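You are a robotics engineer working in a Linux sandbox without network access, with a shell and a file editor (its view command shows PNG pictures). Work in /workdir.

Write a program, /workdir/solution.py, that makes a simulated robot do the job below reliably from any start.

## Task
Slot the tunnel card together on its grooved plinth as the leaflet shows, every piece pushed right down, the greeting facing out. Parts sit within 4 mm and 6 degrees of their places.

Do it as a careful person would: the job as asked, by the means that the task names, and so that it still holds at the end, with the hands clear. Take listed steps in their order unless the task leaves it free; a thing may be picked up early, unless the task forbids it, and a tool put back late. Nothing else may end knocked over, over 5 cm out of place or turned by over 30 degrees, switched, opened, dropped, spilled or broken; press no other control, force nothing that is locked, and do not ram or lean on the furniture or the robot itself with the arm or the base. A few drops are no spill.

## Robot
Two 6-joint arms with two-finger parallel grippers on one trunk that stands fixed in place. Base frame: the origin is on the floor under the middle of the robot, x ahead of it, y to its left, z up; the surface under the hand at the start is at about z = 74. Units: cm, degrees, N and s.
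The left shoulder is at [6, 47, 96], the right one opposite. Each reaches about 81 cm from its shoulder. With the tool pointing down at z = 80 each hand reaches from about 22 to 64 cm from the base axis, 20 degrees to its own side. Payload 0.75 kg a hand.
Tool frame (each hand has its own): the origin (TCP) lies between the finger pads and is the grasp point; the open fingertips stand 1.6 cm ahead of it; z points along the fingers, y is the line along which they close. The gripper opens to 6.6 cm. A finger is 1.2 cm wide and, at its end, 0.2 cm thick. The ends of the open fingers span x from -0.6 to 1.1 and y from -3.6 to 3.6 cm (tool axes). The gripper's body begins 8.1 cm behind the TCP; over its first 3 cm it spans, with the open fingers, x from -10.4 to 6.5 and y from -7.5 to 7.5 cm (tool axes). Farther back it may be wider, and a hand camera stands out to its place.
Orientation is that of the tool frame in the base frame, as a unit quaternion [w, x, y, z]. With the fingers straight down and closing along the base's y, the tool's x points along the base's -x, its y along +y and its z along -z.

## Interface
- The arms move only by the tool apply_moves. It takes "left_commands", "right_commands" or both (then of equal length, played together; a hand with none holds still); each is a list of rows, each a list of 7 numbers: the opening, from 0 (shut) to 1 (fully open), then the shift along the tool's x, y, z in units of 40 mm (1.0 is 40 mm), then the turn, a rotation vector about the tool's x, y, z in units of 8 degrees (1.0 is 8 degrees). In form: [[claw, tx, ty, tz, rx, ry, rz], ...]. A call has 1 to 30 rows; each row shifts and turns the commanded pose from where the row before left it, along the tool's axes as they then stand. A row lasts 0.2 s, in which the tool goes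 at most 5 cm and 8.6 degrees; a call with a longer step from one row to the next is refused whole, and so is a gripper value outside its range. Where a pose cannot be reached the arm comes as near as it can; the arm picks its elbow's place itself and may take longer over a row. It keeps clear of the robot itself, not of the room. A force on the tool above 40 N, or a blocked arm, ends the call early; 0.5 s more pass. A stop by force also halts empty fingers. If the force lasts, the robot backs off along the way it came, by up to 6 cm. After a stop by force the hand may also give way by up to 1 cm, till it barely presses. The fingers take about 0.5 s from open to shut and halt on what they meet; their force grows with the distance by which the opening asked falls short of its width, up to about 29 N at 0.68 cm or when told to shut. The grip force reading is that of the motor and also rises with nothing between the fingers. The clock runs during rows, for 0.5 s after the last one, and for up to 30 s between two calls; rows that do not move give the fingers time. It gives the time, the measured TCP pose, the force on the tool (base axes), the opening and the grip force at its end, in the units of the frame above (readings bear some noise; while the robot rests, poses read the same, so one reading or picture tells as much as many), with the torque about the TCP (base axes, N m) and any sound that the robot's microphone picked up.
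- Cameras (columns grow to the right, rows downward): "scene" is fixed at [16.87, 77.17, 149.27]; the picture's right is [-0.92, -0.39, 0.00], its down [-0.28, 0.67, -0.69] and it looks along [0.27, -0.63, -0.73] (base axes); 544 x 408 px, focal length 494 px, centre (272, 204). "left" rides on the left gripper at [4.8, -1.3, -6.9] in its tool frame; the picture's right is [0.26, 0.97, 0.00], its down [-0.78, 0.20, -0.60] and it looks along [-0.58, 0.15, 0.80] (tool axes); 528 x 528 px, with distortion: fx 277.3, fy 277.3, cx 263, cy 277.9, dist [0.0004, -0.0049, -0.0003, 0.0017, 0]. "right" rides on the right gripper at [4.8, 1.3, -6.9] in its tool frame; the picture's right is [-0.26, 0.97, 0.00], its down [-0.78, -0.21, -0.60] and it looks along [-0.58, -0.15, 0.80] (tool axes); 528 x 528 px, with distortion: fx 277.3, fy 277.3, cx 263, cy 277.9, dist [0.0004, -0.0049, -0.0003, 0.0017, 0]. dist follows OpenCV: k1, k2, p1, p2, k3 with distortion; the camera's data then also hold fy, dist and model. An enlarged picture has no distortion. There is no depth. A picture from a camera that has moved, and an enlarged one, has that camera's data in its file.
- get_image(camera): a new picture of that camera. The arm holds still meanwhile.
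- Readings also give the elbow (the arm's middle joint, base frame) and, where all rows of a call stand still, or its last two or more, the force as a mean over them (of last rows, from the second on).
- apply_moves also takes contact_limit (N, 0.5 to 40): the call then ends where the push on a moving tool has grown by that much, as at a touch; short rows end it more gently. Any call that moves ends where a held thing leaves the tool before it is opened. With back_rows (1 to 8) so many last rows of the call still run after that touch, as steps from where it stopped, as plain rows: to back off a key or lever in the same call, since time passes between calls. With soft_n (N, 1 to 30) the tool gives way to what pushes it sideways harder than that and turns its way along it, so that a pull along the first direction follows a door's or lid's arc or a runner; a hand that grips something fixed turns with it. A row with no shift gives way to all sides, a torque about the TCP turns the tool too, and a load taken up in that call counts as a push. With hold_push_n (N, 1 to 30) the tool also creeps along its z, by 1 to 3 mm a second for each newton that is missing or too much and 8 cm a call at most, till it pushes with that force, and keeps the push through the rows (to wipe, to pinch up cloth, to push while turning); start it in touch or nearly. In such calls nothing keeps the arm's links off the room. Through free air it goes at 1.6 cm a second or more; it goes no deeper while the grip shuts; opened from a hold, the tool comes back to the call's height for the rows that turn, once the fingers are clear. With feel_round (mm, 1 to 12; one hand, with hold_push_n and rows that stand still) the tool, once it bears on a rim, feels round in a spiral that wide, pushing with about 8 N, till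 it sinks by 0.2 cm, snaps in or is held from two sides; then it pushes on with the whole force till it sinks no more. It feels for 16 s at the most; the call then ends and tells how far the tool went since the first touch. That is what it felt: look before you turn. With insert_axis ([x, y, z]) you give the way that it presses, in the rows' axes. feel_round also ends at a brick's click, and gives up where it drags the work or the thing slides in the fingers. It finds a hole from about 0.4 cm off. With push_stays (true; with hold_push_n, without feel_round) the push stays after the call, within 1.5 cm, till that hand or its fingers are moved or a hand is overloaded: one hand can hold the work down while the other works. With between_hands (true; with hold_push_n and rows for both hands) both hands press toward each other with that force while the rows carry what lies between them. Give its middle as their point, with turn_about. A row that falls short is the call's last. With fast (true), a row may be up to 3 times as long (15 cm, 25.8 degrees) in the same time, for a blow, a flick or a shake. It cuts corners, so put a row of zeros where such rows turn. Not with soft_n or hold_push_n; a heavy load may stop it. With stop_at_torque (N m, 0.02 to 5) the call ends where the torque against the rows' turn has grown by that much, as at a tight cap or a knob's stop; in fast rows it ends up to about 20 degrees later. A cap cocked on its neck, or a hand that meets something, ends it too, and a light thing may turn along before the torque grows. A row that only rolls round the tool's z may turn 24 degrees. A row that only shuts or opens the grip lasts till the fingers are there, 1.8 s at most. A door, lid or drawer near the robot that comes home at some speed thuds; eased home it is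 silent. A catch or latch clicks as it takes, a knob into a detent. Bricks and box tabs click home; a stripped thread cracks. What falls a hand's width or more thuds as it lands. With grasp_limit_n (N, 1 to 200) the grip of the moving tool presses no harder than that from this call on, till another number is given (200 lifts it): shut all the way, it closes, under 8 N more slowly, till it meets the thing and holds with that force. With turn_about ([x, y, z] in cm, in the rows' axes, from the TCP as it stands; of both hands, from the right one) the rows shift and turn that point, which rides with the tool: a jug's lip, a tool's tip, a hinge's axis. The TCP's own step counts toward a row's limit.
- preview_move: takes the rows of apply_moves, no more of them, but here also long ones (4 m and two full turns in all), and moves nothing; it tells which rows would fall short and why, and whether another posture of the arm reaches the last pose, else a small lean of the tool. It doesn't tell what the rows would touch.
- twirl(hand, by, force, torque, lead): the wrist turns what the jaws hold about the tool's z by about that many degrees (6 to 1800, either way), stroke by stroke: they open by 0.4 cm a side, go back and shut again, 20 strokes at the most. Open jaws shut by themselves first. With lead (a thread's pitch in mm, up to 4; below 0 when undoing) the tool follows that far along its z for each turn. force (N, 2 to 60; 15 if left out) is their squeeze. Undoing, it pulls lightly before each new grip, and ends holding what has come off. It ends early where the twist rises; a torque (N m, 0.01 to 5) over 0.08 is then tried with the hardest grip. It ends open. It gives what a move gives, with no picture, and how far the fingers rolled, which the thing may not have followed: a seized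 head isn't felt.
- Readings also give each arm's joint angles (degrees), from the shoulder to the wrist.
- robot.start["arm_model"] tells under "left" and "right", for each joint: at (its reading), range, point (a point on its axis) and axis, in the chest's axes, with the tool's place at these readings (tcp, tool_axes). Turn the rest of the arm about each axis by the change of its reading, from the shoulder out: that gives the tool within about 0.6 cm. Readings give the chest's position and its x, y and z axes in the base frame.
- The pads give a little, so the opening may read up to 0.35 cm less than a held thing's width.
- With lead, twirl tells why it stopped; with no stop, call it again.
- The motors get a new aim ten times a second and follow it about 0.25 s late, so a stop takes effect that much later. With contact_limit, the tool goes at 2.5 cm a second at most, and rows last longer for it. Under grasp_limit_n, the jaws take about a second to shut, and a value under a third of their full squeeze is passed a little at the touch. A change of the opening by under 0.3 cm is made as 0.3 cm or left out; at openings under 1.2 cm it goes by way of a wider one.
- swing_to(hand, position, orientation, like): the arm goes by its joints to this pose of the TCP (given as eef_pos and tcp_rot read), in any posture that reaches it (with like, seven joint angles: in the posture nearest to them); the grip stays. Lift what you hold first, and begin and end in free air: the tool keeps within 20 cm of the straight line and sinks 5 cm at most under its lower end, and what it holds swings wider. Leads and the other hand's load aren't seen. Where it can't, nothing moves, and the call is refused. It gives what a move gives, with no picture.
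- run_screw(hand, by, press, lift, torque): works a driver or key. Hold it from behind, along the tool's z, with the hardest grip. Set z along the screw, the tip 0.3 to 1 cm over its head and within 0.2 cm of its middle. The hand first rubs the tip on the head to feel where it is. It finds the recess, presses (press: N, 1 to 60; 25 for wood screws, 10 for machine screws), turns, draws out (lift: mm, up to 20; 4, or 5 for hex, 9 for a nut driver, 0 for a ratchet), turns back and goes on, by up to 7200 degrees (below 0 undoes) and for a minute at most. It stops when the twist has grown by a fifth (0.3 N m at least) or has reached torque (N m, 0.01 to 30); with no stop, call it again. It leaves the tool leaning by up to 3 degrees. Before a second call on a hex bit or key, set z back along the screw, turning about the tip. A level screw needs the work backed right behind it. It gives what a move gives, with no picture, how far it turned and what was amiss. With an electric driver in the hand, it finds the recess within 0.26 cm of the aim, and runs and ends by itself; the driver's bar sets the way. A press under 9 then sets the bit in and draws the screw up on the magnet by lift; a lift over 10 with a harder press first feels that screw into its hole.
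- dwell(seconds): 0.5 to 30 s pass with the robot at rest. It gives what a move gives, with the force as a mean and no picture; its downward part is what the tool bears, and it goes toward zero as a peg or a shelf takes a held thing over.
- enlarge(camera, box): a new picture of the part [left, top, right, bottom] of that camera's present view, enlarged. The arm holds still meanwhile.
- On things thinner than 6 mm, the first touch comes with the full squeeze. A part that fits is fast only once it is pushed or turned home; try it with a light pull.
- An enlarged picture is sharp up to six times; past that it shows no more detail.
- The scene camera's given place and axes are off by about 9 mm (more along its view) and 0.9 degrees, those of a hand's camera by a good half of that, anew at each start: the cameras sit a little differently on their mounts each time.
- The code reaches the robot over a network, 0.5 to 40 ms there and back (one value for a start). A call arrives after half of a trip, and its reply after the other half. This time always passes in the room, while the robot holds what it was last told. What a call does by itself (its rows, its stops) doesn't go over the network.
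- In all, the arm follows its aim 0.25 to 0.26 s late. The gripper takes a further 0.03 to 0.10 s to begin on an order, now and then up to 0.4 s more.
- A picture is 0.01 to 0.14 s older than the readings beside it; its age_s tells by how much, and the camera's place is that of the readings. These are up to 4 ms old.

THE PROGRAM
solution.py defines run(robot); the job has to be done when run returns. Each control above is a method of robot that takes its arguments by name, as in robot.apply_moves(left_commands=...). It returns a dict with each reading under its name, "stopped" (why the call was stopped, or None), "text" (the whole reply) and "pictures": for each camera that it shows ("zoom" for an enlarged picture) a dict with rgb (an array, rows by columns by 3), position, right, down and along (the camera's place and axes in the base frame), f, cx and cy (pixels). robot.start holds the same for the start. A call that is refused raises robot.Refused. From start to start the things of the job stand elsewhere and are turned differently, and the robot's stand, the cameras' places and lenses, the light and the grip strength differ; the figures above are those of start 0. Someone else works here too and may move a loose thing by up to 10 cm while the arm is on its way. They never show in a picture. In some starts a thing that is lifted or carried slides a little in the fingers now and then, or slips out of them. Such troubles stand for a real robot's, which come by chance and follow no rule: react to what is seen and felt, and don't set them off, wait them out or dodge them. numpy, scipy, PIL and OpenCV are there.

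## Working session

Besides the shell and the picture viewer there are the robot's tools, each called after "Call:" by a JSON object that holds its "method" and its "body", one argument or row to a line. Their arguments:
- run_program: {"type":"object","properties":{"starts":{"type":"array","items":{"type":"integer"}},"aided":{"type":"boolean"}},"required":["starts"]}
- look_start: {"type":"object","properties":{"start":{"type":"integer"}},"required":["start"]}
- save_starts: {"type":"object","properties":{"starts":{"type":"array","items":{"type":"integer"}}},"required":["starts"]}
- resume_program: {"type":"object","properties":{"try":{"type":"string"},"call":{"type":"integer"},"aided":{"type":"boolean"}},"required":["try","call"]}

Start 0 reads:
time: 0.0
left_eef_pos: [31.53, 16.2, 108.09]
left_tcp_rot: [-0.003, 0.0, 1.0, 0.004]
left_wrist_force: [-0.3, 0.5, -0.1]
left_moment: [0.03, 0.04, -0.02]
left_width: 6.59
left_finger_force: 0.0
left_joint angles: [50.4, 8.7, 0.0, 75.0, 0.0, 97.0, 50.3]
left_elbow: [12.69, 39.0, 124.71]
right_eef_pos: [31.16, -16.89, 106.63]
right_tcp_rot: [-0.003, 0.0, 1.0, -0.004]
right_wrist_force: [-0.2, 0.0, 0.5]
right_moment: [-0.02, -0.02, -0.01]
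right_width: 6.59
right_finger_force: 0.1
right_joint angles: [50.1, 6.9, 0.0, 80.2, 0.0, 93.6, 50.0]
right_elbow: [12.11, -39.69, 125.09]
chest position: [-0.02, 0.0, 96.01]
chest axes: [[1.0, 0.0, 0.0], [0.0, 1.0, 0.0], [0.0, 0.0, 1.0]]
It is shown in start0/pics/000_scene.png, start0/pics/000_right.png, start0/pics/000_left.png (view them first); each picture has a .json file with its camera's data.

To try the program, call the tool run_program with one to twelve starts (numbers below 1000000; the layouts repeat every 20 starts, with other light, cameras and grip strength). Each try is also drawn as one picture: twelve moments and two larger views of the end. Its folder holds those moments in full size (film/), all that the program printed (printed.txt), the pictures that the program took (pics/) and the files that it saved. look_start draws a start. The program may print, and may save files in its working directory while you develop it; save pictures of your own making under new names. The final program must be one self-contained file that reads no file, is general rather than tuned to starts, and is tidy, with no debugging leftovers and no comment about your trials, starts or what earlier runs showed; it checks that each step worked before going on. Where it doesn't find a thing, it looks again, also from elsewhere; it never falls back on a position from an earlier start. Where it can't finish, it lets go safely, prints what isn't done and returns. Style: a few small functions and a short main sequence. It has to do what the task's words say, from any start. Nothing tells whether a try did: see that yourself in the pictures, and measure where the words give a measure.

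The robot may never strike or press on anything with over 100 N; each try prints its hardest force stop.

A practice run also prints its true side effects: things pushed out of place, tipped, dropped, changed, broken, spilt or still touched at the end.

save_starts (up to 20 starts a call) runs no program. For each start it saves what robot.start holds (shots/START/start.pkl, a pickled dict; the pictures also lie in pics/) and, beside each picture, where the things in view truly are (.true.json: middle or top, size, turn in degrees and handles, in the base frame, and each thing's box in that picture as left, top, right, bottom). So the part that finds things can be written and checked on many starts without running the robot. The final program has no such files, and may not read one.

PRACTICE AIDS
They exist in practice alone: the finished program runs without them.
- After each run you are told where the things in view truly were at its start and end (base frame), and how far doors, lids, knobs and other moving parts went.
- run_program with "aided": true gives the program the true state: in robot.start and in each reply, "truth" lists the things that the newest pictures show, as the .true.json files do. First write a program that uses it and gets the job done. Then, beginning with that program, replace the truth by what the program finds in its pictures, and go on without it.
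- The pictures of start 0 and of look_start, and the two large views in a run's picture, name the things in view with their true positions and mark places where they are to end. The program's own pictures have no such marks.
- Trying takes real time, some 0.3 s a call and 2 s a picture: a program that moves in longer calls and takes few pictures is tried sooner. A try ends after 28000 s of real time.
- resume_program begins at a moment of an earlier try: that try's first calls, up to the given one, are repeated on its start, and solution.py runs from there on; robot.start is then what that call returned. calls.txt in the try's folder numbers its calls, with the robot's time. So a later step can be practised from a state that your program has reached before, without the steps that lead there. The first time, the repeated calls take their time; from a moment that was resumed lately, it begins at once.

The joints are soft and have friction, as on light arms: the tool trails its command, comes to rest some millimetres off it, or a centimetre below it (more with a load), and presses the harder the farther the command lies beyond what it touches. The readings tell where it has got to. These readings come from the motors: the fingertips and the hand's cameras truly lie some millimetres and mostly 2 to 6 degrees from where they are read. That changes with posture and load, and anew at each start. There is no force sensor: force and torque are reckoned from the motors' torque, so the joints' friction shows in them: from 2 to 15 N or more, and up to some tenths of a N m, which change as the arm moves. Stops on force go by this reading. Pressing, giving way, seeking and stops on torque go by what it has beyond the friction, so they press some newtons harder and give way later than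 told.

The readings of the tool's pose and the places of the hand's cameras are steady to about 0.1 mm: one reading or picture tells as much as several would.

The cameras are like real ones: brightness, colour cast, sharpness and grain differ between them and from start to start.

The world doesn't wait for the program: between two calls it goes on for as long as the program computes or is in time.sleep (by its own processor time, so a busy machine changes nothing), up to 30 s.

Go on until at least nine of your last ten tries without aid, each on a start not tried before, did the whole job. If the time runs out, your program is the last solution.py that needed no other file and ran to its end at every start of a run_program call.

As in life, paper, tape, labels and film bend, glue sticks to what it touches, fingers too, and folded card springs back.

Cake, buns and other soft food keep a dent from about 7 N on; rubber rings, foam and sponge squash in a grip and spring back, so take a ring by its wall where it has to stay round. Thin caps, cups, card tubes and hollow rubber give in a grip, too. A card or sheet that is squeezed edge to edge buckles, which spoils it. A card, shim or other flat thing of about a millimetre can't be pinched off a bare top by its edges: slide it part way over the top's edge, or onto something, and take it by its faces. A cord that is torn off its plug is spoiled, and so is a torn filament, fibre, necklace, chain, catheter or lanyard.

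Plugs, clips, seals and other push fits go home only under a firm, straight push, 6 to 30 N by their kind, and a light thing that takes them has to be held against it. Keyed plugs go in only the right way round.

```bash
cd /workdir; ls -laR . | head -50; cat start0/pics/*.json; nproc; free -g
```

```text
.:
total 16
drwxr-xr-x  4 agent agent 4096 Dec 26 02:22 .
drwxr-xr-x 22 root  root  4096 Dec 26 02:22 ..
drwxr-xr-x  2 agent agent 4096 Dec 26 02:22 pics
drwxr-xr-x  3 agent agent 4096 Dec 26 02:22 start0

./pics:
total 8
drwxr-xr-x 2 agent agent 4096 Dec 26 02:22 .
drwxr-xr-x 4 agent agent 4096 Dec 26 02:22 ..

./start0:
total 12
drwxr-xr-x 3 agent agent 4096 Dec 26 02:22 .
drwxr-xr-x 4 agent agent 4096 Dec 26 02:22 ..
drwxr-xr-x 2 agent agent 4096 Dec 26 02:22 pics

./start0/pics:
total 1148
drwxr-xr-x 2 agent agent   4096 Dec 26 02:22 .
drwxr-xr-x 3 agent agent   4096 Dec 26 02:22 ..
-rw-r--r-- 1 agent agent    272 Jan  1  1970 000_left.json
-rw-r--r-- 1 agent agent 394329 Jan  1  1970 000_left.png
-rw-r--r-- 1 agent agent    278 Jan  1  1970 000_right.json
-rw-r--r-- 1 agent agent 377667 Jan  1  1970 000_right.png
-rw-r--r-- 1 agent agent    197 Jan  1  1970 000_scene.json
-rw-r--r-- 1 agent agent 376175 Jan  1  1970 000_scene.png
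{"position": [26.82, 14.83, 114.98], "right": [-0.2538, 0.9672, 0.01], "down": [0.7801, 0.1986, 0.5932], "along": [0.5717, 0.1584, -0.805], "f": 277.3, "cx": 263.0, "cy": 277.9, "fy": 277.3, "dist": [0.0004, -0.0049, -0.0003, 0.0017, 0], "model": "radial", "age_s": 0.028}{"position": [26.42, -15.46, 113.58], "right": [0.2566, 0.9664, -0.0104], "down": [0.7795, -0.2006, 0.5934], "along": [0.5715, -0.1604, -0.8048], "f": 277.3, "cx": 263.0, "cy": 277.9, "fy": 277.3, "dist": [0.0004, -0.0049, -0.0003, 0.0017, 0], "model": "radial", "age_s": 0.031}{"position": [16.87, 77.17, 149.27], "right": [-0.9223, -0.3866, 0.0], "down": [-0.2806, 0.6694, -0.6879], "along": [0.2659, -0.6344, -0.7258], "f": 493.6, "cx": 272.0, "cy": 204.0, "age_s": 0.032}2
               total        used        free      shared  buff/cache   available
Mem:               3           0           3           0           0           3
Swap:              0           0           0
```

View /workdir/start0/pics/000_scene.png

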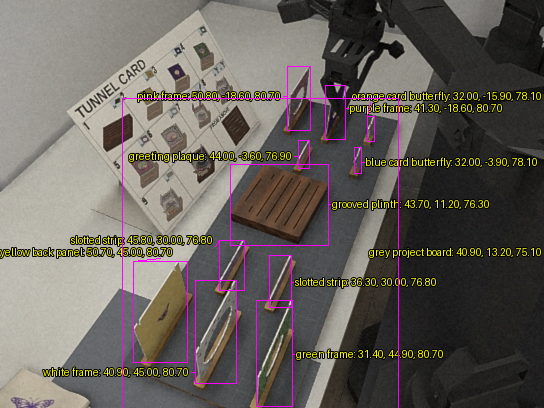

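View /workdir/start0/pics/000_right.png

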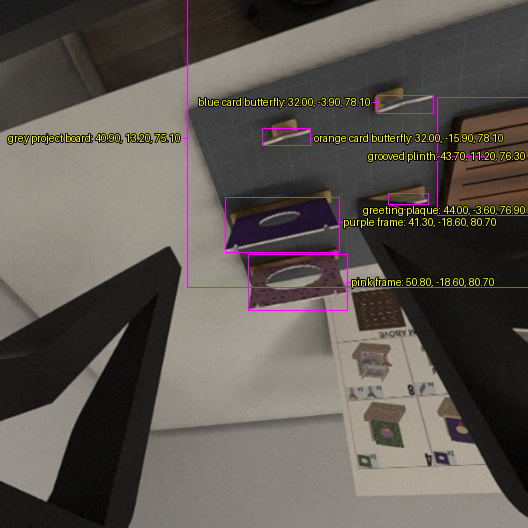

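View /workdir/start0/pics/000_left.png

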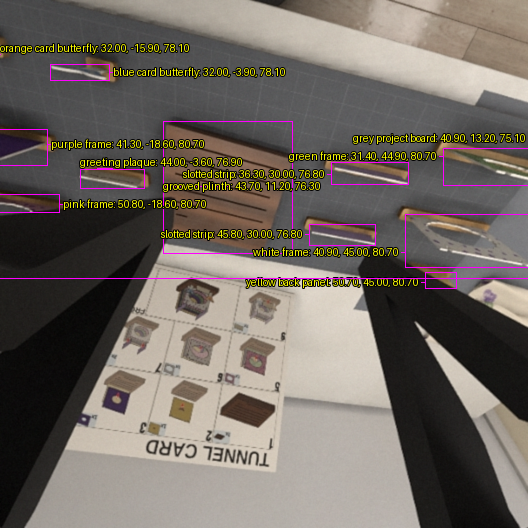

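Call:
{"method": "save_starts", "body": {
  "starts": [0,1,2,3,4,5,6,7,8,9,10,11,12,13,14,15,16,17,18,19]
}}

```text
shots/0: start.pkl, pics/000_scene.true.json, pics/000_right.true.json, pics/000_left.true.json
shots/1: start.pkl, pics/000_scene.true.json, pics/000_right.true.json, pics/000_left.true.json
shots/2: start.pkl, pics/000_scene.true.json, pics/000_right.true.json, pics/000_left.true.json
shots/3: start.pkl, pics/000_scene.true.json, pics/000_right.true.json, pics/000_left.true.json
shots/4: start.pkl, pics/000_scene.true.json, pics/000_right.true.json, pics/000_left.true.json
shots/5: start.pkl, pics/000_scene.true.json, pics/000_right.true.json, pics/000_left.true.json
shots/6: start.pkl, pics/000_scene.true.json, pics/000_right.true.json, pics/000_left.true.json
shots/7: start.pkl, pics/000_scene.true.json, pics/000_right.true.json, pics/000_left.true.json
shots/8: start.pkl, pics/000_scene.true.json, pics/000_right.true.json, pics/000_left.true.json
shots/9: start.pkl, pics/000_scene.true.json, pics/000_right.true.json, pics/000_left.true.json
shots/10: start.pkl, pics/000_scene.true.json, pics/000_right.true.json, pics/000_left.true.json
shots/11: start.pkl, pics/000_scene.true.json, pics/000_right.true.json, pics/000_left.true.json
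shots/12: start.pkl, pics/000_scene.true.json, pics/000_right.true.json, pics/000_left.true.json
shots/13: start.pkl, pics/000_scene.true.json, pics/000_right.true.json, pics/000_left.true.json
shots/14: start.pkl, pics/000_scene.true.json, pics/000_right.true.json, pics/000_left.true.json
shots/15: start.pkl, pics/000_scene.true.json, pics/000_right.true.json, pics/000_left.true.json
shots/16: start.pkl, pics/000_scene.true.json, pics/000_right.true.json, pics/000_left.true.json
shots/17: start.pkl, pics/000_scene.true.json, pics/000_right.true.json, pics/000_left.true.json
shots/18: start.pkl, pics/000_scene.true.json, pics/000_right.true.json, pics/000_left.true.json
shots/19: start.pkl, pics/000_scene.true.json, pics/000_right.true.json, pics/000_left.true.json
```

Call:
{"method": "look_start", "body": {
  "start": 1
}}

```text
time: 0.0
left_eef_pos: [28.55, 5.35, 105.38]
left_tcp_rot: [-0.003, 0.001, 1.0, 0.006]
left_wrist_force: [0.0, -0.3, -0.3]
left_moment: [-0.03, 0.02, -0.02]
left_width: 6.6
left_finger_force: 0.1
left_joint angles: [61.6, 24.8, 0.0, 56.3, 0.0, 99.6, 61.5]
left_elbow: [14.6, 31.22, 120.7]
right_eef_pos: [36.72, -20.03, 99.53]
right_tcp_rot: [-0.004, -0.001, 1.0, -0.004]
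right_wrist_force: [-0.4, -0.3, 0.1]
right_moment: [-0.01, -0.06, -0.05]
right_width: 6.6
right_finger_force: 0.0
right_joint angles: [41.3, 10.9, 0.0, 88.4, 0.0, 81.5, 41.2]
right_elbow: [14.69, -39.39, 124.28]
chest position: [0.02, -0.0, 95.99]
chest axes: [[1.0, 0.0, 0.0], [0.0, 1.0, 0.0], [0.0, 0.0, 1.0]]
pictures: runs/002_start1/pics/000_scene.png, runs/002_start1/pics/000_right.png, runs/002_start1/pics/000_left.png
```

```bash
cd /workdir; ls -R shots/0 runs; cat shots/0/pics/000_scene.true.json; python3 -c "
import pickle
d=pickle.load(open('shots/0/start.pkl','rb'))
for k,v in d.items():
    if k=='pictures':
        for c,p in v.items(): print(c,{a:(b if a!='rgb' else b.shape) for a,b in p.items()})
    else: print(k,repr(v))
"; python3 -V; pip list 2>/dev/null
```

```text
runs:
002_start1

runs/002_start1:
pics

runs/002_start1/pics:
000_left.json
000_left.png
000_right.json
000_right.png
000_scene.json
000_scene.png

shots/0:
pics
start.pkl

shots/0/pics:
000_left.json
000_left.png
000_left.true.json
000_right.json
000_right.png
000_right.true.json
000_scene.json
000_scene.png
000_scene.true.json
{"time_s": 0.0, "things": [{"name": "grooved plinth", "centre": [43.7, 11.2, 76.3], "size": [16.0, 15.0, 2.4], "yaw": 87.0, "tilt": 0, "foot_top_z": [75.1, 77.5], "box": [230, 164, 328, 245]}, {"name": "yellow back panel", "centre": [50.7, 45.0, 80.7], "size": [13.0, 0.2, 11.2], "yaw": -90.0, "tilt": 0, "foot_top_z": [75.1, 86.3], "box": [133, 261, 187, 362]}, {"name": "purple frame", "centre": [41.3, -18.6, 80.7], "size": [13.0, 0.2, 11.2], "yaw": -90.0, "tilt": 3, "foot_top_z": [75.1, 86.3], "box": [325, 85, 345, 139]}, {"name": "green frame", "centre": [31.4, 44.9, 80.7], "size": [13.0, 0.2, 11.2], "yaw": -90.0, "tilt": 3, "foot_top_z": [75.1, 86.3], "box": [256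, 300, 292, 406]}, {"name": "pink frame", "centre": [50.8, -18.6, 80.7], "size": [13.0, 0.2, 11.2], "yaw": -90.0, "tilt": 3, "foot_top_z": [75.1, 86.3], "box": [287, 66, 310, 130]}, {"name": "white frame", "centre": [40.9, 45.0, 80.7], "size": [13.0, 0.2, 11.2], "yaw": -90.0, "tilt": 3, "foot_top_z": [75.1, 86.3], "box": [195, 280, 236, 383]}, {"name": "slotted strip", "centre": [45.8, 30.0, 76.8], "size": [10.0, 0.2, 3.4], "yaw": -90.0, "tilt": 0, "foot_top_z": [75.1, 78.5], "box": [219, 240, 244, 290]}, {"name": "slotted strip", "centre": [36.3, 30.0, 76.8], "size": [10.0, 0.2, 3.4], "yaw": -90.0, "tilt": 0, "foot_top_z": [75.1, 78.5], "box": [269, 255, 291, 307]}, {"name": "orange card butterfly", "centre": [32.0, -15.9, 78.1], "size": [5.1, 0.2, 6.0], "yaw": -90.0, "tilt": 0, "foot_top_z": [75.1, 81.1], "box": [367, 116, 374, 141]}, {"name": "blue card butterfly", "centre": [32.0, -3.9, 78.1], "size": [5.1, 0.2, 6.0], "yaw": -90.0, "tilt": 0, "foot_top_z": [75.1, 81.1], "box": [354, 147, 361, 173]}, {"name": "greeting plaque", "centre": [44.0, -3.6, 76.9], "size": [7.2, 0.2, 3.6], "yaw": -90.0, "tilt": 0, "foot_top_z": [75.1, 78.7], "box": [298, 140, 309, 168]}, {"name": "grey project board", "centre": [40.9, 13.2, 75.1], "size": [80.0, 28.0, 2.2], "yaw": -90.0, "tilt": 0, "foot_top_z": [74.0, 76.2], "box": [122, 98, 398, 408]}]}stopped None
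text 'time: 0.0\nleft_eef_pos: [31.53, 16.2, 108.09]\nleft_tcp_rot: [-0.003, 0.0, 1.0, 0.004]\nleft_wrist_force: [-0.3, 0.5, -0.1]\nleft_moment: [0.03, 0.04, -0.02]\nleft_width: 6.59\nleft_finger_force: 0.0\nleft_joint angles: [50.4, 8.7, 0.0, 75.0, 0.0, 97.0, 50.3]\nleft_elbow: [12.69, 39.0, 124.71]\nright_eef_pos: [31.16, -16.89, 106.63]\nright_tcp_rot: [-0.003, 0.0, 1.0, -0.004]\nright_wrist_force: [-0.2, 0.0, 0.5]\nright_moment: [-0.02, -0.02, -0.01]\nright_width: 6.59\nright_finger_force: 0.1\nright_joint angles: [50.1, 6.9, 0.0, 80.2, 0.0, 93.6, 50.0]\nright_elbow: [12.11, -39.69, 125.09]\nchest position: [-0.02, 0.0, 96.01]\nchest axes: [[1.0, 0.0, 0.0], [0.0, 1.0, 0.0], [0.0, 0.0, 1.0]]'
time 0.0
left_eef_pos [31.53, 16.2, 108.09]
left_tcp_rot [-0.003, 0.0, 1.0, 0.004]
left_wrist_force [-0.3, 0.5, -0.1]
left_moment [0.03, 0.04, -0.02]
left_width 6.59
left_finger_force 0.0
left_joint angles [50.4, 8.7, 0.0, 75.0, 0.0, 97.0, 50.3]
left_elbow [12.69, 39.0, 124.71]
right_eef_pos [31.16, -16.89, 106.63]
right_tcp_rot [-0.003, 0.0, 1.0, -0.004]
right_wrist_force [-0.2, 0.0, 0.5]
right_moment [-0.02, -0.02, -0.01]
right_width 6.59
right_finger_force 0.1
right_joint angles [50.1, 6.9, 0.0, 80.2, 0.0, 93.6, 50.0]
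right_elbow [12.11, -39.69, 125.09]
chest position [-0.02, 0.0, 96.01]
chest axes [[1.0, 0.0, 0.0], [0.0, 1.0, 0.0], [0.0, 0.0, 1.0]]
scene {'position': array([ 16.87,  77.17, 149.27]), 'right': array([-0.9223, -0.3866,  0.    ]), 'down': array([-0.2806,  0.6694, -0.6879]), 'along': array([ 0.2659, -0.6344, -0.7258]), 'f': 493.6, 'cx': 272.0, 'cy': 204.0, 'age_s': 0.032, 'rgb': (408, 544, 3)}
right {'position': array([ 26.42, -15.46, 113.58]), 'right': array([ 0.2566,  0.9664, -0.0104]), 'down': array([ 0.7795, -0.2006,  0.5934]), 'along': array([ 0.5715, -0.1604, -0.8048]), 'f': 277.3, 'cx': 263.0, 'cy': 277.9, 'fy': 277.3, 'dist': array([ 0.0004, -0.0049, -0.0003,  0.0017,  0.    ]), 'model': 'radial', 'age_s': 0.031, 'rgb': (528, 528, 3)}
left {'position': array([ 26.82,  14.83, 114.98]), 'right': array([-0.2538,  0.9672,  0.01  ]), 'down': array([0.7801, 0.1986, 0.5932]), 'along': array([ 0.5717,  0.1584, -0.805 ]), 'f': 277.3, 'cx': 263.0, 'cy': 277.9, 'fy': 277.3, 'dist': array([ 0.0004, -0.0049, -0.0003,  0.0017,  0.    ]), 'model': 'radial', 'age_s': 0.028, 'rgb': (528, 528, 3)}
arm_model {'left': {'at': [50.36, 8.73, 0.0, 74.96, -0.02, 97.0, 50.26], 'range': [[-175.0, 175.0], [-104.0, 70.0], [0.0, 0.0], [2.0, 178.0], [-175.0, 175.0], [-105.0, 126.0], [-175.0, 175.0]], 'point': [[6.0, 47.0, -4.81], [6.0, 47.0, 0.0], [6.0, 47.0, 0.0], [12.66, 38.96, 28.75], [25.34, 23.66, 30.95], [31.68, 16.0, 32.05], [31.61, 16.1, 21.58]], 'axis': [[0.0, 0.0, -1.0], [0.77, 0.638, 0.0], [0.0, 0.0, 0.0], [0.77, 0.638, 0.0], [-0.6341, 0.7653, -0.11], [0.77, 0.638, 0.0003], [0.0074, -0.0094, 0.9999]], 'slides': [False, False, False, False, False, False, False], 'tcp': [31.54, 16.19, 12.08], 'tool_axes': [[-1.0, 0.0008, 0.0066], [0.0009, 1.0, 0.0094], [-0.0066, 0.0094, -0.9999]]}, 'right':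 {'at': [50.13, 6.86, 0.0, 80.2, 0.01, 93.58, 50.04], 'range': [[-175.0, 175.0], [-104.0, 70.0], [0.0, 0.0], [2.0, 178.0], [-175.0, 175.0], [-105.0, 126.0], [-175.0, 175.0]], 'point': [[6.0, -47.0, -4.8], [6.0, -47.0, 0.0], [6.0, -47.0, 0.0], [12.09, -39.71, 29.07], [24.89, -24.38, 30.1], [31.29, -16.72, 30.61], [31.22, -16.81, 20.14]], 'axis': [[0.0, 0.0, 1.0], [-0.7675, 0.6411, 0.0], [0.0, 0.0, 0.0], [-0.7675, 0.6411, 0.0], [0.6402, 0.7665, 0.0513], [-0.7675, 0.6411, 0.0002], [-0.0073, -0.0084, -0.9999]], 'slides': [False, False, False, False, False, False, False], 'tcp': [31.15, -16.89, 10.64], 'tool_axes': [[-1.0, -0.0006, 0.0065], [-0.0007, 1.0, -0.0084], [-0.0065, -0.0084, -0.9999]]}}
Python 3.13.15
```

View /workdir/runs/002_start1/pics/000_scene.png

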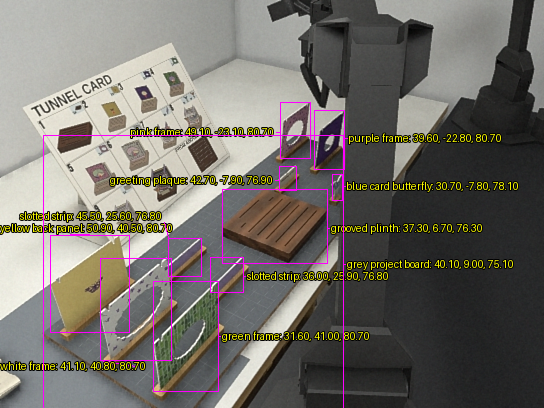

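```bash
cd /workdir; cat > lay.py <<'E'
import json,pickle
for s in range(20):
    th={}
    print('---',s)
    d=pickle.load(open(f'shots/{s}/start.pkl','rb'))
    print(d['left_eef_pos'],d['right_eef_pos'],d['chest position'],d['scene'] if 'scene' in d else d['pictures']['scene']['position'])
    for c in ['scene','left','right']:
        for t in json.load(open(f'shots/{s}/pics/000_{c}.true.json'))['things']:
            th[(t['name'],tuple(t['centre']))]=t
    for t in th.values(): print('  ',t['name'],t['centre'],t['size'],t['yaw'],t['tilt'])
E
python3 lay.py > lay.txt; head -75 lay.txt; grep plinth lay.txt; grep board lay.txt; grep -v '^ ' lay.txt | grep -v -- '---'
python3 - <<'E'
from PIL import Image
import pickle
for k in range(2):
    W=Image.new('RGB',(544*3,408*4))
    for i in range(12):
        s=k*12+i
        if s>=20: break
        d=pickle.load(open(f'shots/{s}/start.pkl','rb'))
        W.paste(Image.fromarray(d['pictures']['scene']['rgb']),(544*(i%3),408*(i//3)))
    W.save(f'pics/m{k}.png')
E
```

```text
--- 0
[31.53, 16.2, 108.09] [31.16, -16.89, 106.63] [-0.02, 0.0, 96.01] [ 16.87  77.17 149.27]
   grooved plinth [43.7, 11.2, 76.3] [16.0, 15.0, 2.4] 87.0 0
   yellow back panel [50.7, 45.0, 80.7] [13.0, 0.2, 11.2] -90.0 0
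   purple frame [41.3, -18.6, 80.7] [13.0, 0.2, 11.2] -90.0 3
   green frame [31.4, 44.9, 80.7] [13.0, 0.2, 11.2] -90.0 3
   pink frame [50.8, -18.6, 80.7] [13.0, 0.2, 11.2] -90.0 3
   white frame [40.9, 45.0, 80.7] [13.0, 0.2, 11.2] -90.0 3
   slotted strip [45.8, 30.0, 76.8] [10.0, 0.2, 3.4] -90.0 0
   slotted strip [36.3, 30.0, 76.8] [10.0, 0.2, 3.4] -90.0 0
   orange card butterfly [32.0, -15.9, 78.1] [5.1, 0.2, 6.0] -90.0 0
   blue card butterfly [32.0, -3.9, 78.1] [5.1, 0.2, 6.0] -90.0 0
   greeting plaque [44.0, -3.6, 76.9] [7.2, 0.2, 3.6] -90.0 0
   grey project board [40.9, 13.2, 75.1] [80.0, 28.0, 2.2] -90.0 0
--- 1
[28.55, 5.35, 105.38] [36.72, -20.03, 99.53] [0.02, -0.0, 95.99] [ -1.71  75.3  135.99]
   grooved plinth [37.3, 6.7, 76.3] [16.0, 15.0, 2.4] 90.0 0
   yellow back panel [50.9, 40.5, 80.7] [13.0, 0.2, 11.2] -91.0 0
   purple frame [39.6, -22.8, 80.7] [13.0, 0.2, 11.2] -91.0 3
   green frame [31.6, 41.0, 80.7] [13.0, 0.2, 11.2] -91.0 3
   pink frame [49.1, -23.1, 80.7] [13.0, 0.2, 11.2] -91.0 3
   white frame [41.1, 40.8, 80.7] [13.0, 0.2, 11.2] -91.0 3
   slotted strip [45.5, 25.6, 76.8] [10.0, 0.2, 3.4] -91.0 0
   slotted strip [36.0, 25.9, 76.8] [10.0, 0.2, 3.4] -91.0 0
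   orange card butterfly [30.4, -19.8, 78.1] [5.1, 0.2, 6.0] -91.0 0
   blue card butterfly [30.7, -7.8, 78.1] [5.1, 0.2, 6.0] -91.0 0
   greeting plaque [42.7, -7.9, 76.9] [7.2, 0.2, 3.6] -91.0 0
   grey project board [40.1, 9.0, 75.1] [80.0, 28.0, 2.2] -91.0 0
--- 2
[33.37, 11.8, 102.29] [35.28, -22.51, 107.61] [-0.01, 0.0, 95.98] [ -8.76 -40.05 154.33]
   grooved plinth [41.8, 6.6, 76.3] [16.0, 15.0, 2.4] -82.0 0
   yellow back panel [46.5, 40.1, 80.7] [13.0, 0.2, 11.2] -89.0 0
   purple frame [37.3, -23.6, 80.7] [13.0, 0.2, 11.2] -89.0 3
   green frame [27.2, 39.9, 80.7] [13.0, 0.2, 11.2] -89.0 3
   pink frame [46.8, -23.5, 80.7] [13.0, 0.2, 11.2] -89.0 3
   white frame [36.7, 40.0, 80.7] [13.0, 0.2, 11.2] -89.0 3
   slotted strip [41.6, 25.0, 76.8] [10.0, 0.2, 3.4] -89.0 0
   slotted strip [32.1, 24.9, 76.8] [10.0, 0.2, 3.4] -89.0 0
   orange card butterfly [28.0, -20.9, 78.1] [5.1, 0.2, 6.0] -89.0 0
   blue card butterfly [27.9, -8.9, 78.1] [5.1, 0.2, 6.0] -89.0 0
   greeting plaque [39.9, -8.6, 76.9] [7.2, 0.2, 3.6] -89.0 0
   grey project board [36.8, 8.2, 75.1] [80.0, 28.0, 2.2] -89.0 0
   tunnel card leaflet [64.9, -1.5, 87.3] [42.0, 19.3, 26.5] -84.0 0
--- 3
[39.53, 27.82, 100.12] [28.26, -6.53, 104.9] [0.02, 0.0, 96.0] [ -5.27  46.9  207.58]
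   grooved plinth [33.7, 16.6, 76.3] [16.0, 15.0, 2.4] -5.0 0
   yellow back panel [48.0, 50.3, 80.7] [13.0, 0.2, 11.2] -90.0 0
   purple frame [38.2, -13.3, 80.7] [13.0, 0.2, 11.2] -90.0 3
   green frame [28.7, 50.3, 80.7] [13.0, 0.2, 11.2] -90.0 3
   pink frame [47.7, -13.3, 80.7] [13.0, 0.2, 11.2] -90.0 3
   white frame [38.2, 50.3, 80.7] [13.0, 0.2, 11.2] -90.0 3
   slotted strip [43.0, 35.3, 76.8] [10.0, 0.2, 3.4] -90.0 0
   slotted strip [33.5, 35.3, 76.8] [10.0, 0.2, 3.4] -90.0 0
   orange card butterfly [29.0, -10.5, 78.1] [5.1, 0.2, 6.0] -90.0 0
   blue card butterfly [29.0, 1.5, 78.1] [5.1, 0.2, 6.0] -90.0 0
   greeting plaque [41.0, 1.7, 76.9] [7.2, 0.2, 3.6] -90.0 0
   grey project board [38.0, 18.5, 75.1] [80.0, 28.0, 2.2] -90.0 0
   tunnel card leaflet [64.0, 17.3, 87.3] [42.0, 19.3, 26.5] -91.0 0
--- 4
[35.15, 4.31, 96.68] [43.69, -27.99, 101.97] [0.02, 0.01, 95.99] [-49.4   94.39 194.77]
   grooved plinth [46.8, 4.4, 76.3] [16.0, 15.0, 2.4] -91.0 0
   yellow back panel [56.4, 36.0, 80.7] [13.0, 0.2, 11.2] -91.0 0
   purple frame [45.4, -27.4, 80.7] [13.0, 0.2, 11.2] -91.0 3
   green frame [37.1, 36.4, 80.7] [13.0, 0.2, 11.2] -91.0 3
   pink frame [54.9, -27.6, 80.7] [13.0, 0.2, 11.2] -91.0 3
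   white frame [46.6, 36.2, 80.7] [13.0, 0.2, 11.2] -91.0 3
   slotted strip [51.1, 21.1, 76.8] [10.0, 0.2, 3.4] -91.0 0
   slotted strip [41.6, 21.3, 76.8] [10.0, 0.2, 3.4] -91.0 0
   orange card butterfly [36.2, -24.4, 78.1] [5.1, 0.2, 6.0] -91.0 0
   blue card butterfly [36.5, -12.4, 78.1] [5.1, 0.2, 6.0] -91.0 0
   greeting plaque [48.5, -12.5, 76.9] [7.2, 0.2, 3.6] -91.0 0
   grey project board [45.8, 4.4, 75.1] [80.0, 28.0, 2.2] -91.0 0
   tunnel card leaflet [75.9, -1.7, 87.3] [42.0, 19.3, 26.5] -91.0 0
--- 5
[34.37, 8.58, 102.71] [36.37, -29.01, 104.69] [0.01, -0.01, 96.01] [-44.22  74.98 215.81]
   grooved plinth [43.7, 11.2, 76.3] [16.0, 15.0, 2.4] 87.0 0
   grooved plinth [37.3, 6.7, 76.3] [16.0, 15.0, 2.4] 90.0 0
   grooved plinth [41.8, 6.6, 76.3] [16.0, 15.0, 2.4] -82.0 0
   grooved plinth [33.7, 16.6, 76.3] [16.0, 15.0, 2.4] -5.0 0
   grooved plinth [46.8, 4.4, 76.3] [16.0, 15.0, 2.4] -91.0 0
   grooved plinth [36.1, 3.3, 76.3] [16.0, 15.0, 2.4] 101.0 0
   grooved plinth [38.4, 9.2, 76.3] [16.0, 15.0, 2.4] -90.0 0
   grooved plinth [40.5, 17.9, 76.3] [16.0, 15.0, 2.4] 170.0 0
   grooved plinth [40.8, 12.0, 76.3] [16.0, 15.0, 2.4] -173.0 0
   grooved plinth [38.0, 2.9, 76.3] [16.0, 15.0, 2.4] -90.0 0
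   grooved plinth [45.2, 19.2, 76.3] [16.0, 15.0, 2.4] -10.0 0
   grooved plinth [44.9, 13.4, 76.3] [16.0, 15.0, 2.4] -9.0 0
   grooved plinth [39.9, 9.6, 76.3] [16.0, 15.0, 2.4] 27.0 0
   grooved plinth [45.7, 2.8, 76.3] [16.0, 15.0, 2.4] 161.0 0
   grooved plinth [38.0, -1.0, 76.3] [16.0, 15.0, 2.4] -90.0 0
   grooved plinth [38.4, 13.3, 76.3] [16.0, 15.0, 2.4] 160.0 0
   grooved plinth [41.1, -0.1, 76.3] [16.0, 15.0, 2.4] -80.0 0
   grooved plinth [43.9, 3.4, 76.3] [16.0, 15.0, 2.4] 43.0 0
   grooved plinth [40.7, 8.7, 76.3] [16.0, 15.0, 2.4] 77.0 0
   grooved plinth [38.7, 13.5, 76.3] [16.0, 15.0, 2.4] 30.0 0
   grey project board [40.9, 13.2, 75.1] [80.0, 28.0, 2.2] -90.0 0
   grey project board [40.1, 9.0, 75.1] [80.0, 28.0, 2.2] -91.0 0
   grey project board [36.8, 8.2, 75.1] [80.0, 28.0, 2.2] -89.0 0
   grey project board [38.0, 18.5, 75.1] [80.0, 28.0, 2.2] -90.0 0
   grey project board [45.8, 4.4, 75.1] [80.0, 28.0, 2.2] -91.0 0
   grey project board [41.7, 4.4, 75.1] [80.0, 28.0, 2.2] -90.0 0
   grey project board [37.4, 9.2, 75.1] [80.0, 28.0, 2.2] -90.0 0
   grey project board [41.1, 19.3, 75.1] [80.0, 28.0, 2.2] -91.0 0
   grey project board [36.8, 13.3, 75.1] [80.0, 28.0, 2.2] -90.0 0
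   grey project board [37.0, 2.9, 75.1] [80.0, 28.0, 2.2] -90.0 0
   grey project board [40.7, 19.4, 75.1] [80.0, 28.0, 2.2] -91.0 0
   grey project board [47.4, 13.4, 75.1] [80.0, 28.0, 2.2] -91.0 0
   grey project board [36.5, 9.5, 75.1] [80.0, 28.0, 2.2] -91.0 0
   grey project board [48.0, 3.5, 75.1] [80.0, 28.0, 2.2] -90.0 0
   grey project board [37.0, -1.0, 75.1] [80.0, 28.0, 2.2] -90.0 0
   grey project board [43.0, 13.5, 75.1] [80.0, 28.0, 2.2] -90.0 0
   grey project board [43.0, -1.5, 75.1] [80.0, 28.0, 2.2] -90.0 0
   grey project board [41.3, 3.9, 75.1] [80.0, 28.0, 2.2] -92.0 0
   grey project board [46.1, 9.5, 75.1] [80.0, 28.0, 2.2] -89.0 0
   grey project board [41.9, 13.8, 75.1] [80.0, 28.0, 2.2] -91.0 0
[31.53, 16.2, 108.09] [31.16, -16.89, 106.63] [-0.02, 0.0, 96.01] [ 16.87  77.17 149.27]
[28.55, 5.35, 105.38] [36.72, -20.03, 99.53] [0.02, -0.0, 95.99] [ -1.71  75.3  135.99]
[33.37, 11.8, 102.29] [35.28, -22.51, 107.61] [-0.01, 0.0, 95.98] [ -8.76 -40.05 154.33]
[39.53, 27.82, 100.12] [28.26, -6.53, 104.9] [0.02, 0.0, 96.0] [ -5.27  46.9  207.58]
[35.15, 4.31, 96.68] [43.69, -27.99, 101.97] [0.02, 0.01, 95.99] [-49.4   94.39 194.77]
[34.37, 8.58, 102.71] [36.37, -29.01, 104.69] [0.01, -0.01, 96.01] [-44.22  74.98 215.81]
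[34.02, 9.8, 102.37] [37.19, -19.15, 102.51] [-0.0, 0.01, 96.01] [ -7.07 -32.68 161.09]
[33.59, 24.92, 105.71] [28.22, -6.63, 104.7] [-0.0, 0.02, 95.98] [-17.27 -33.12 136.26]
[40.6, 18.02, 96.85] [27.2, -10.1, 106.92] [-0.01, 0.01, 96.0] [ -3.99  35.86 208.69]
[28.8, 3.9, 105.32] [37.76, -28.88, 104.43] [-0.0, 0.0, 96.0] [-10.43  21.61 206.95]
[30.7, 17.71, 108.54] [34.72, -6.65, 99.47] [0.01, -0.0, 95.99] [ 22.67  87.3  145.56]
[43.41, 23.98, 99.44] [32.04, -15.08, 104.08] [-0.01, 0.01, 95.99] [  1.64  32.64 208.14]
[34.53, 7.85, 102.75] [38.09, -17.22, 99.98] [0.01, 0.0, 95.98] [ -9.3   95.72 225.16]
[34.64, 7.19, 96.83] [30.74, -17.67, 107.3] [-0.0, -0.02, 95.98] [ 14.44  70.94 191.27]
[35.19, 3.58, 96.73] [38.25, -41.28, 103.34] [-0.0, 0.0, 95.99] [  4.91 137.86 170.54]
[39.68, 13.24, 96.91] [33.53, -11.3, 100.1] [0.0, -0.0, 96.0] [ -4.46 -59.87 181.64]
[35.36, 1.61, 96.74] [40.98, -36.45, 108.73] [0.0, -0.01, 96.0] [ -9.71 -42.87 156.57]
[34.31, 8.68, 100.87] [40.59, -28.04, 102.07] [0.02, 0.01, 96.0] [-37.42  95.47 206.11]
[33.5, 11.51, 104.96] [31.21, -16.62, 106.09] [0.02, -0.01, 95.99] [ 33.99 -64.59 138.44]
[37.19, 19.07, 101.61] [32.4, -14.2, 100.6] [-0.01, 0.0, 96.02] [-35.73  81.49 223.09]
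```

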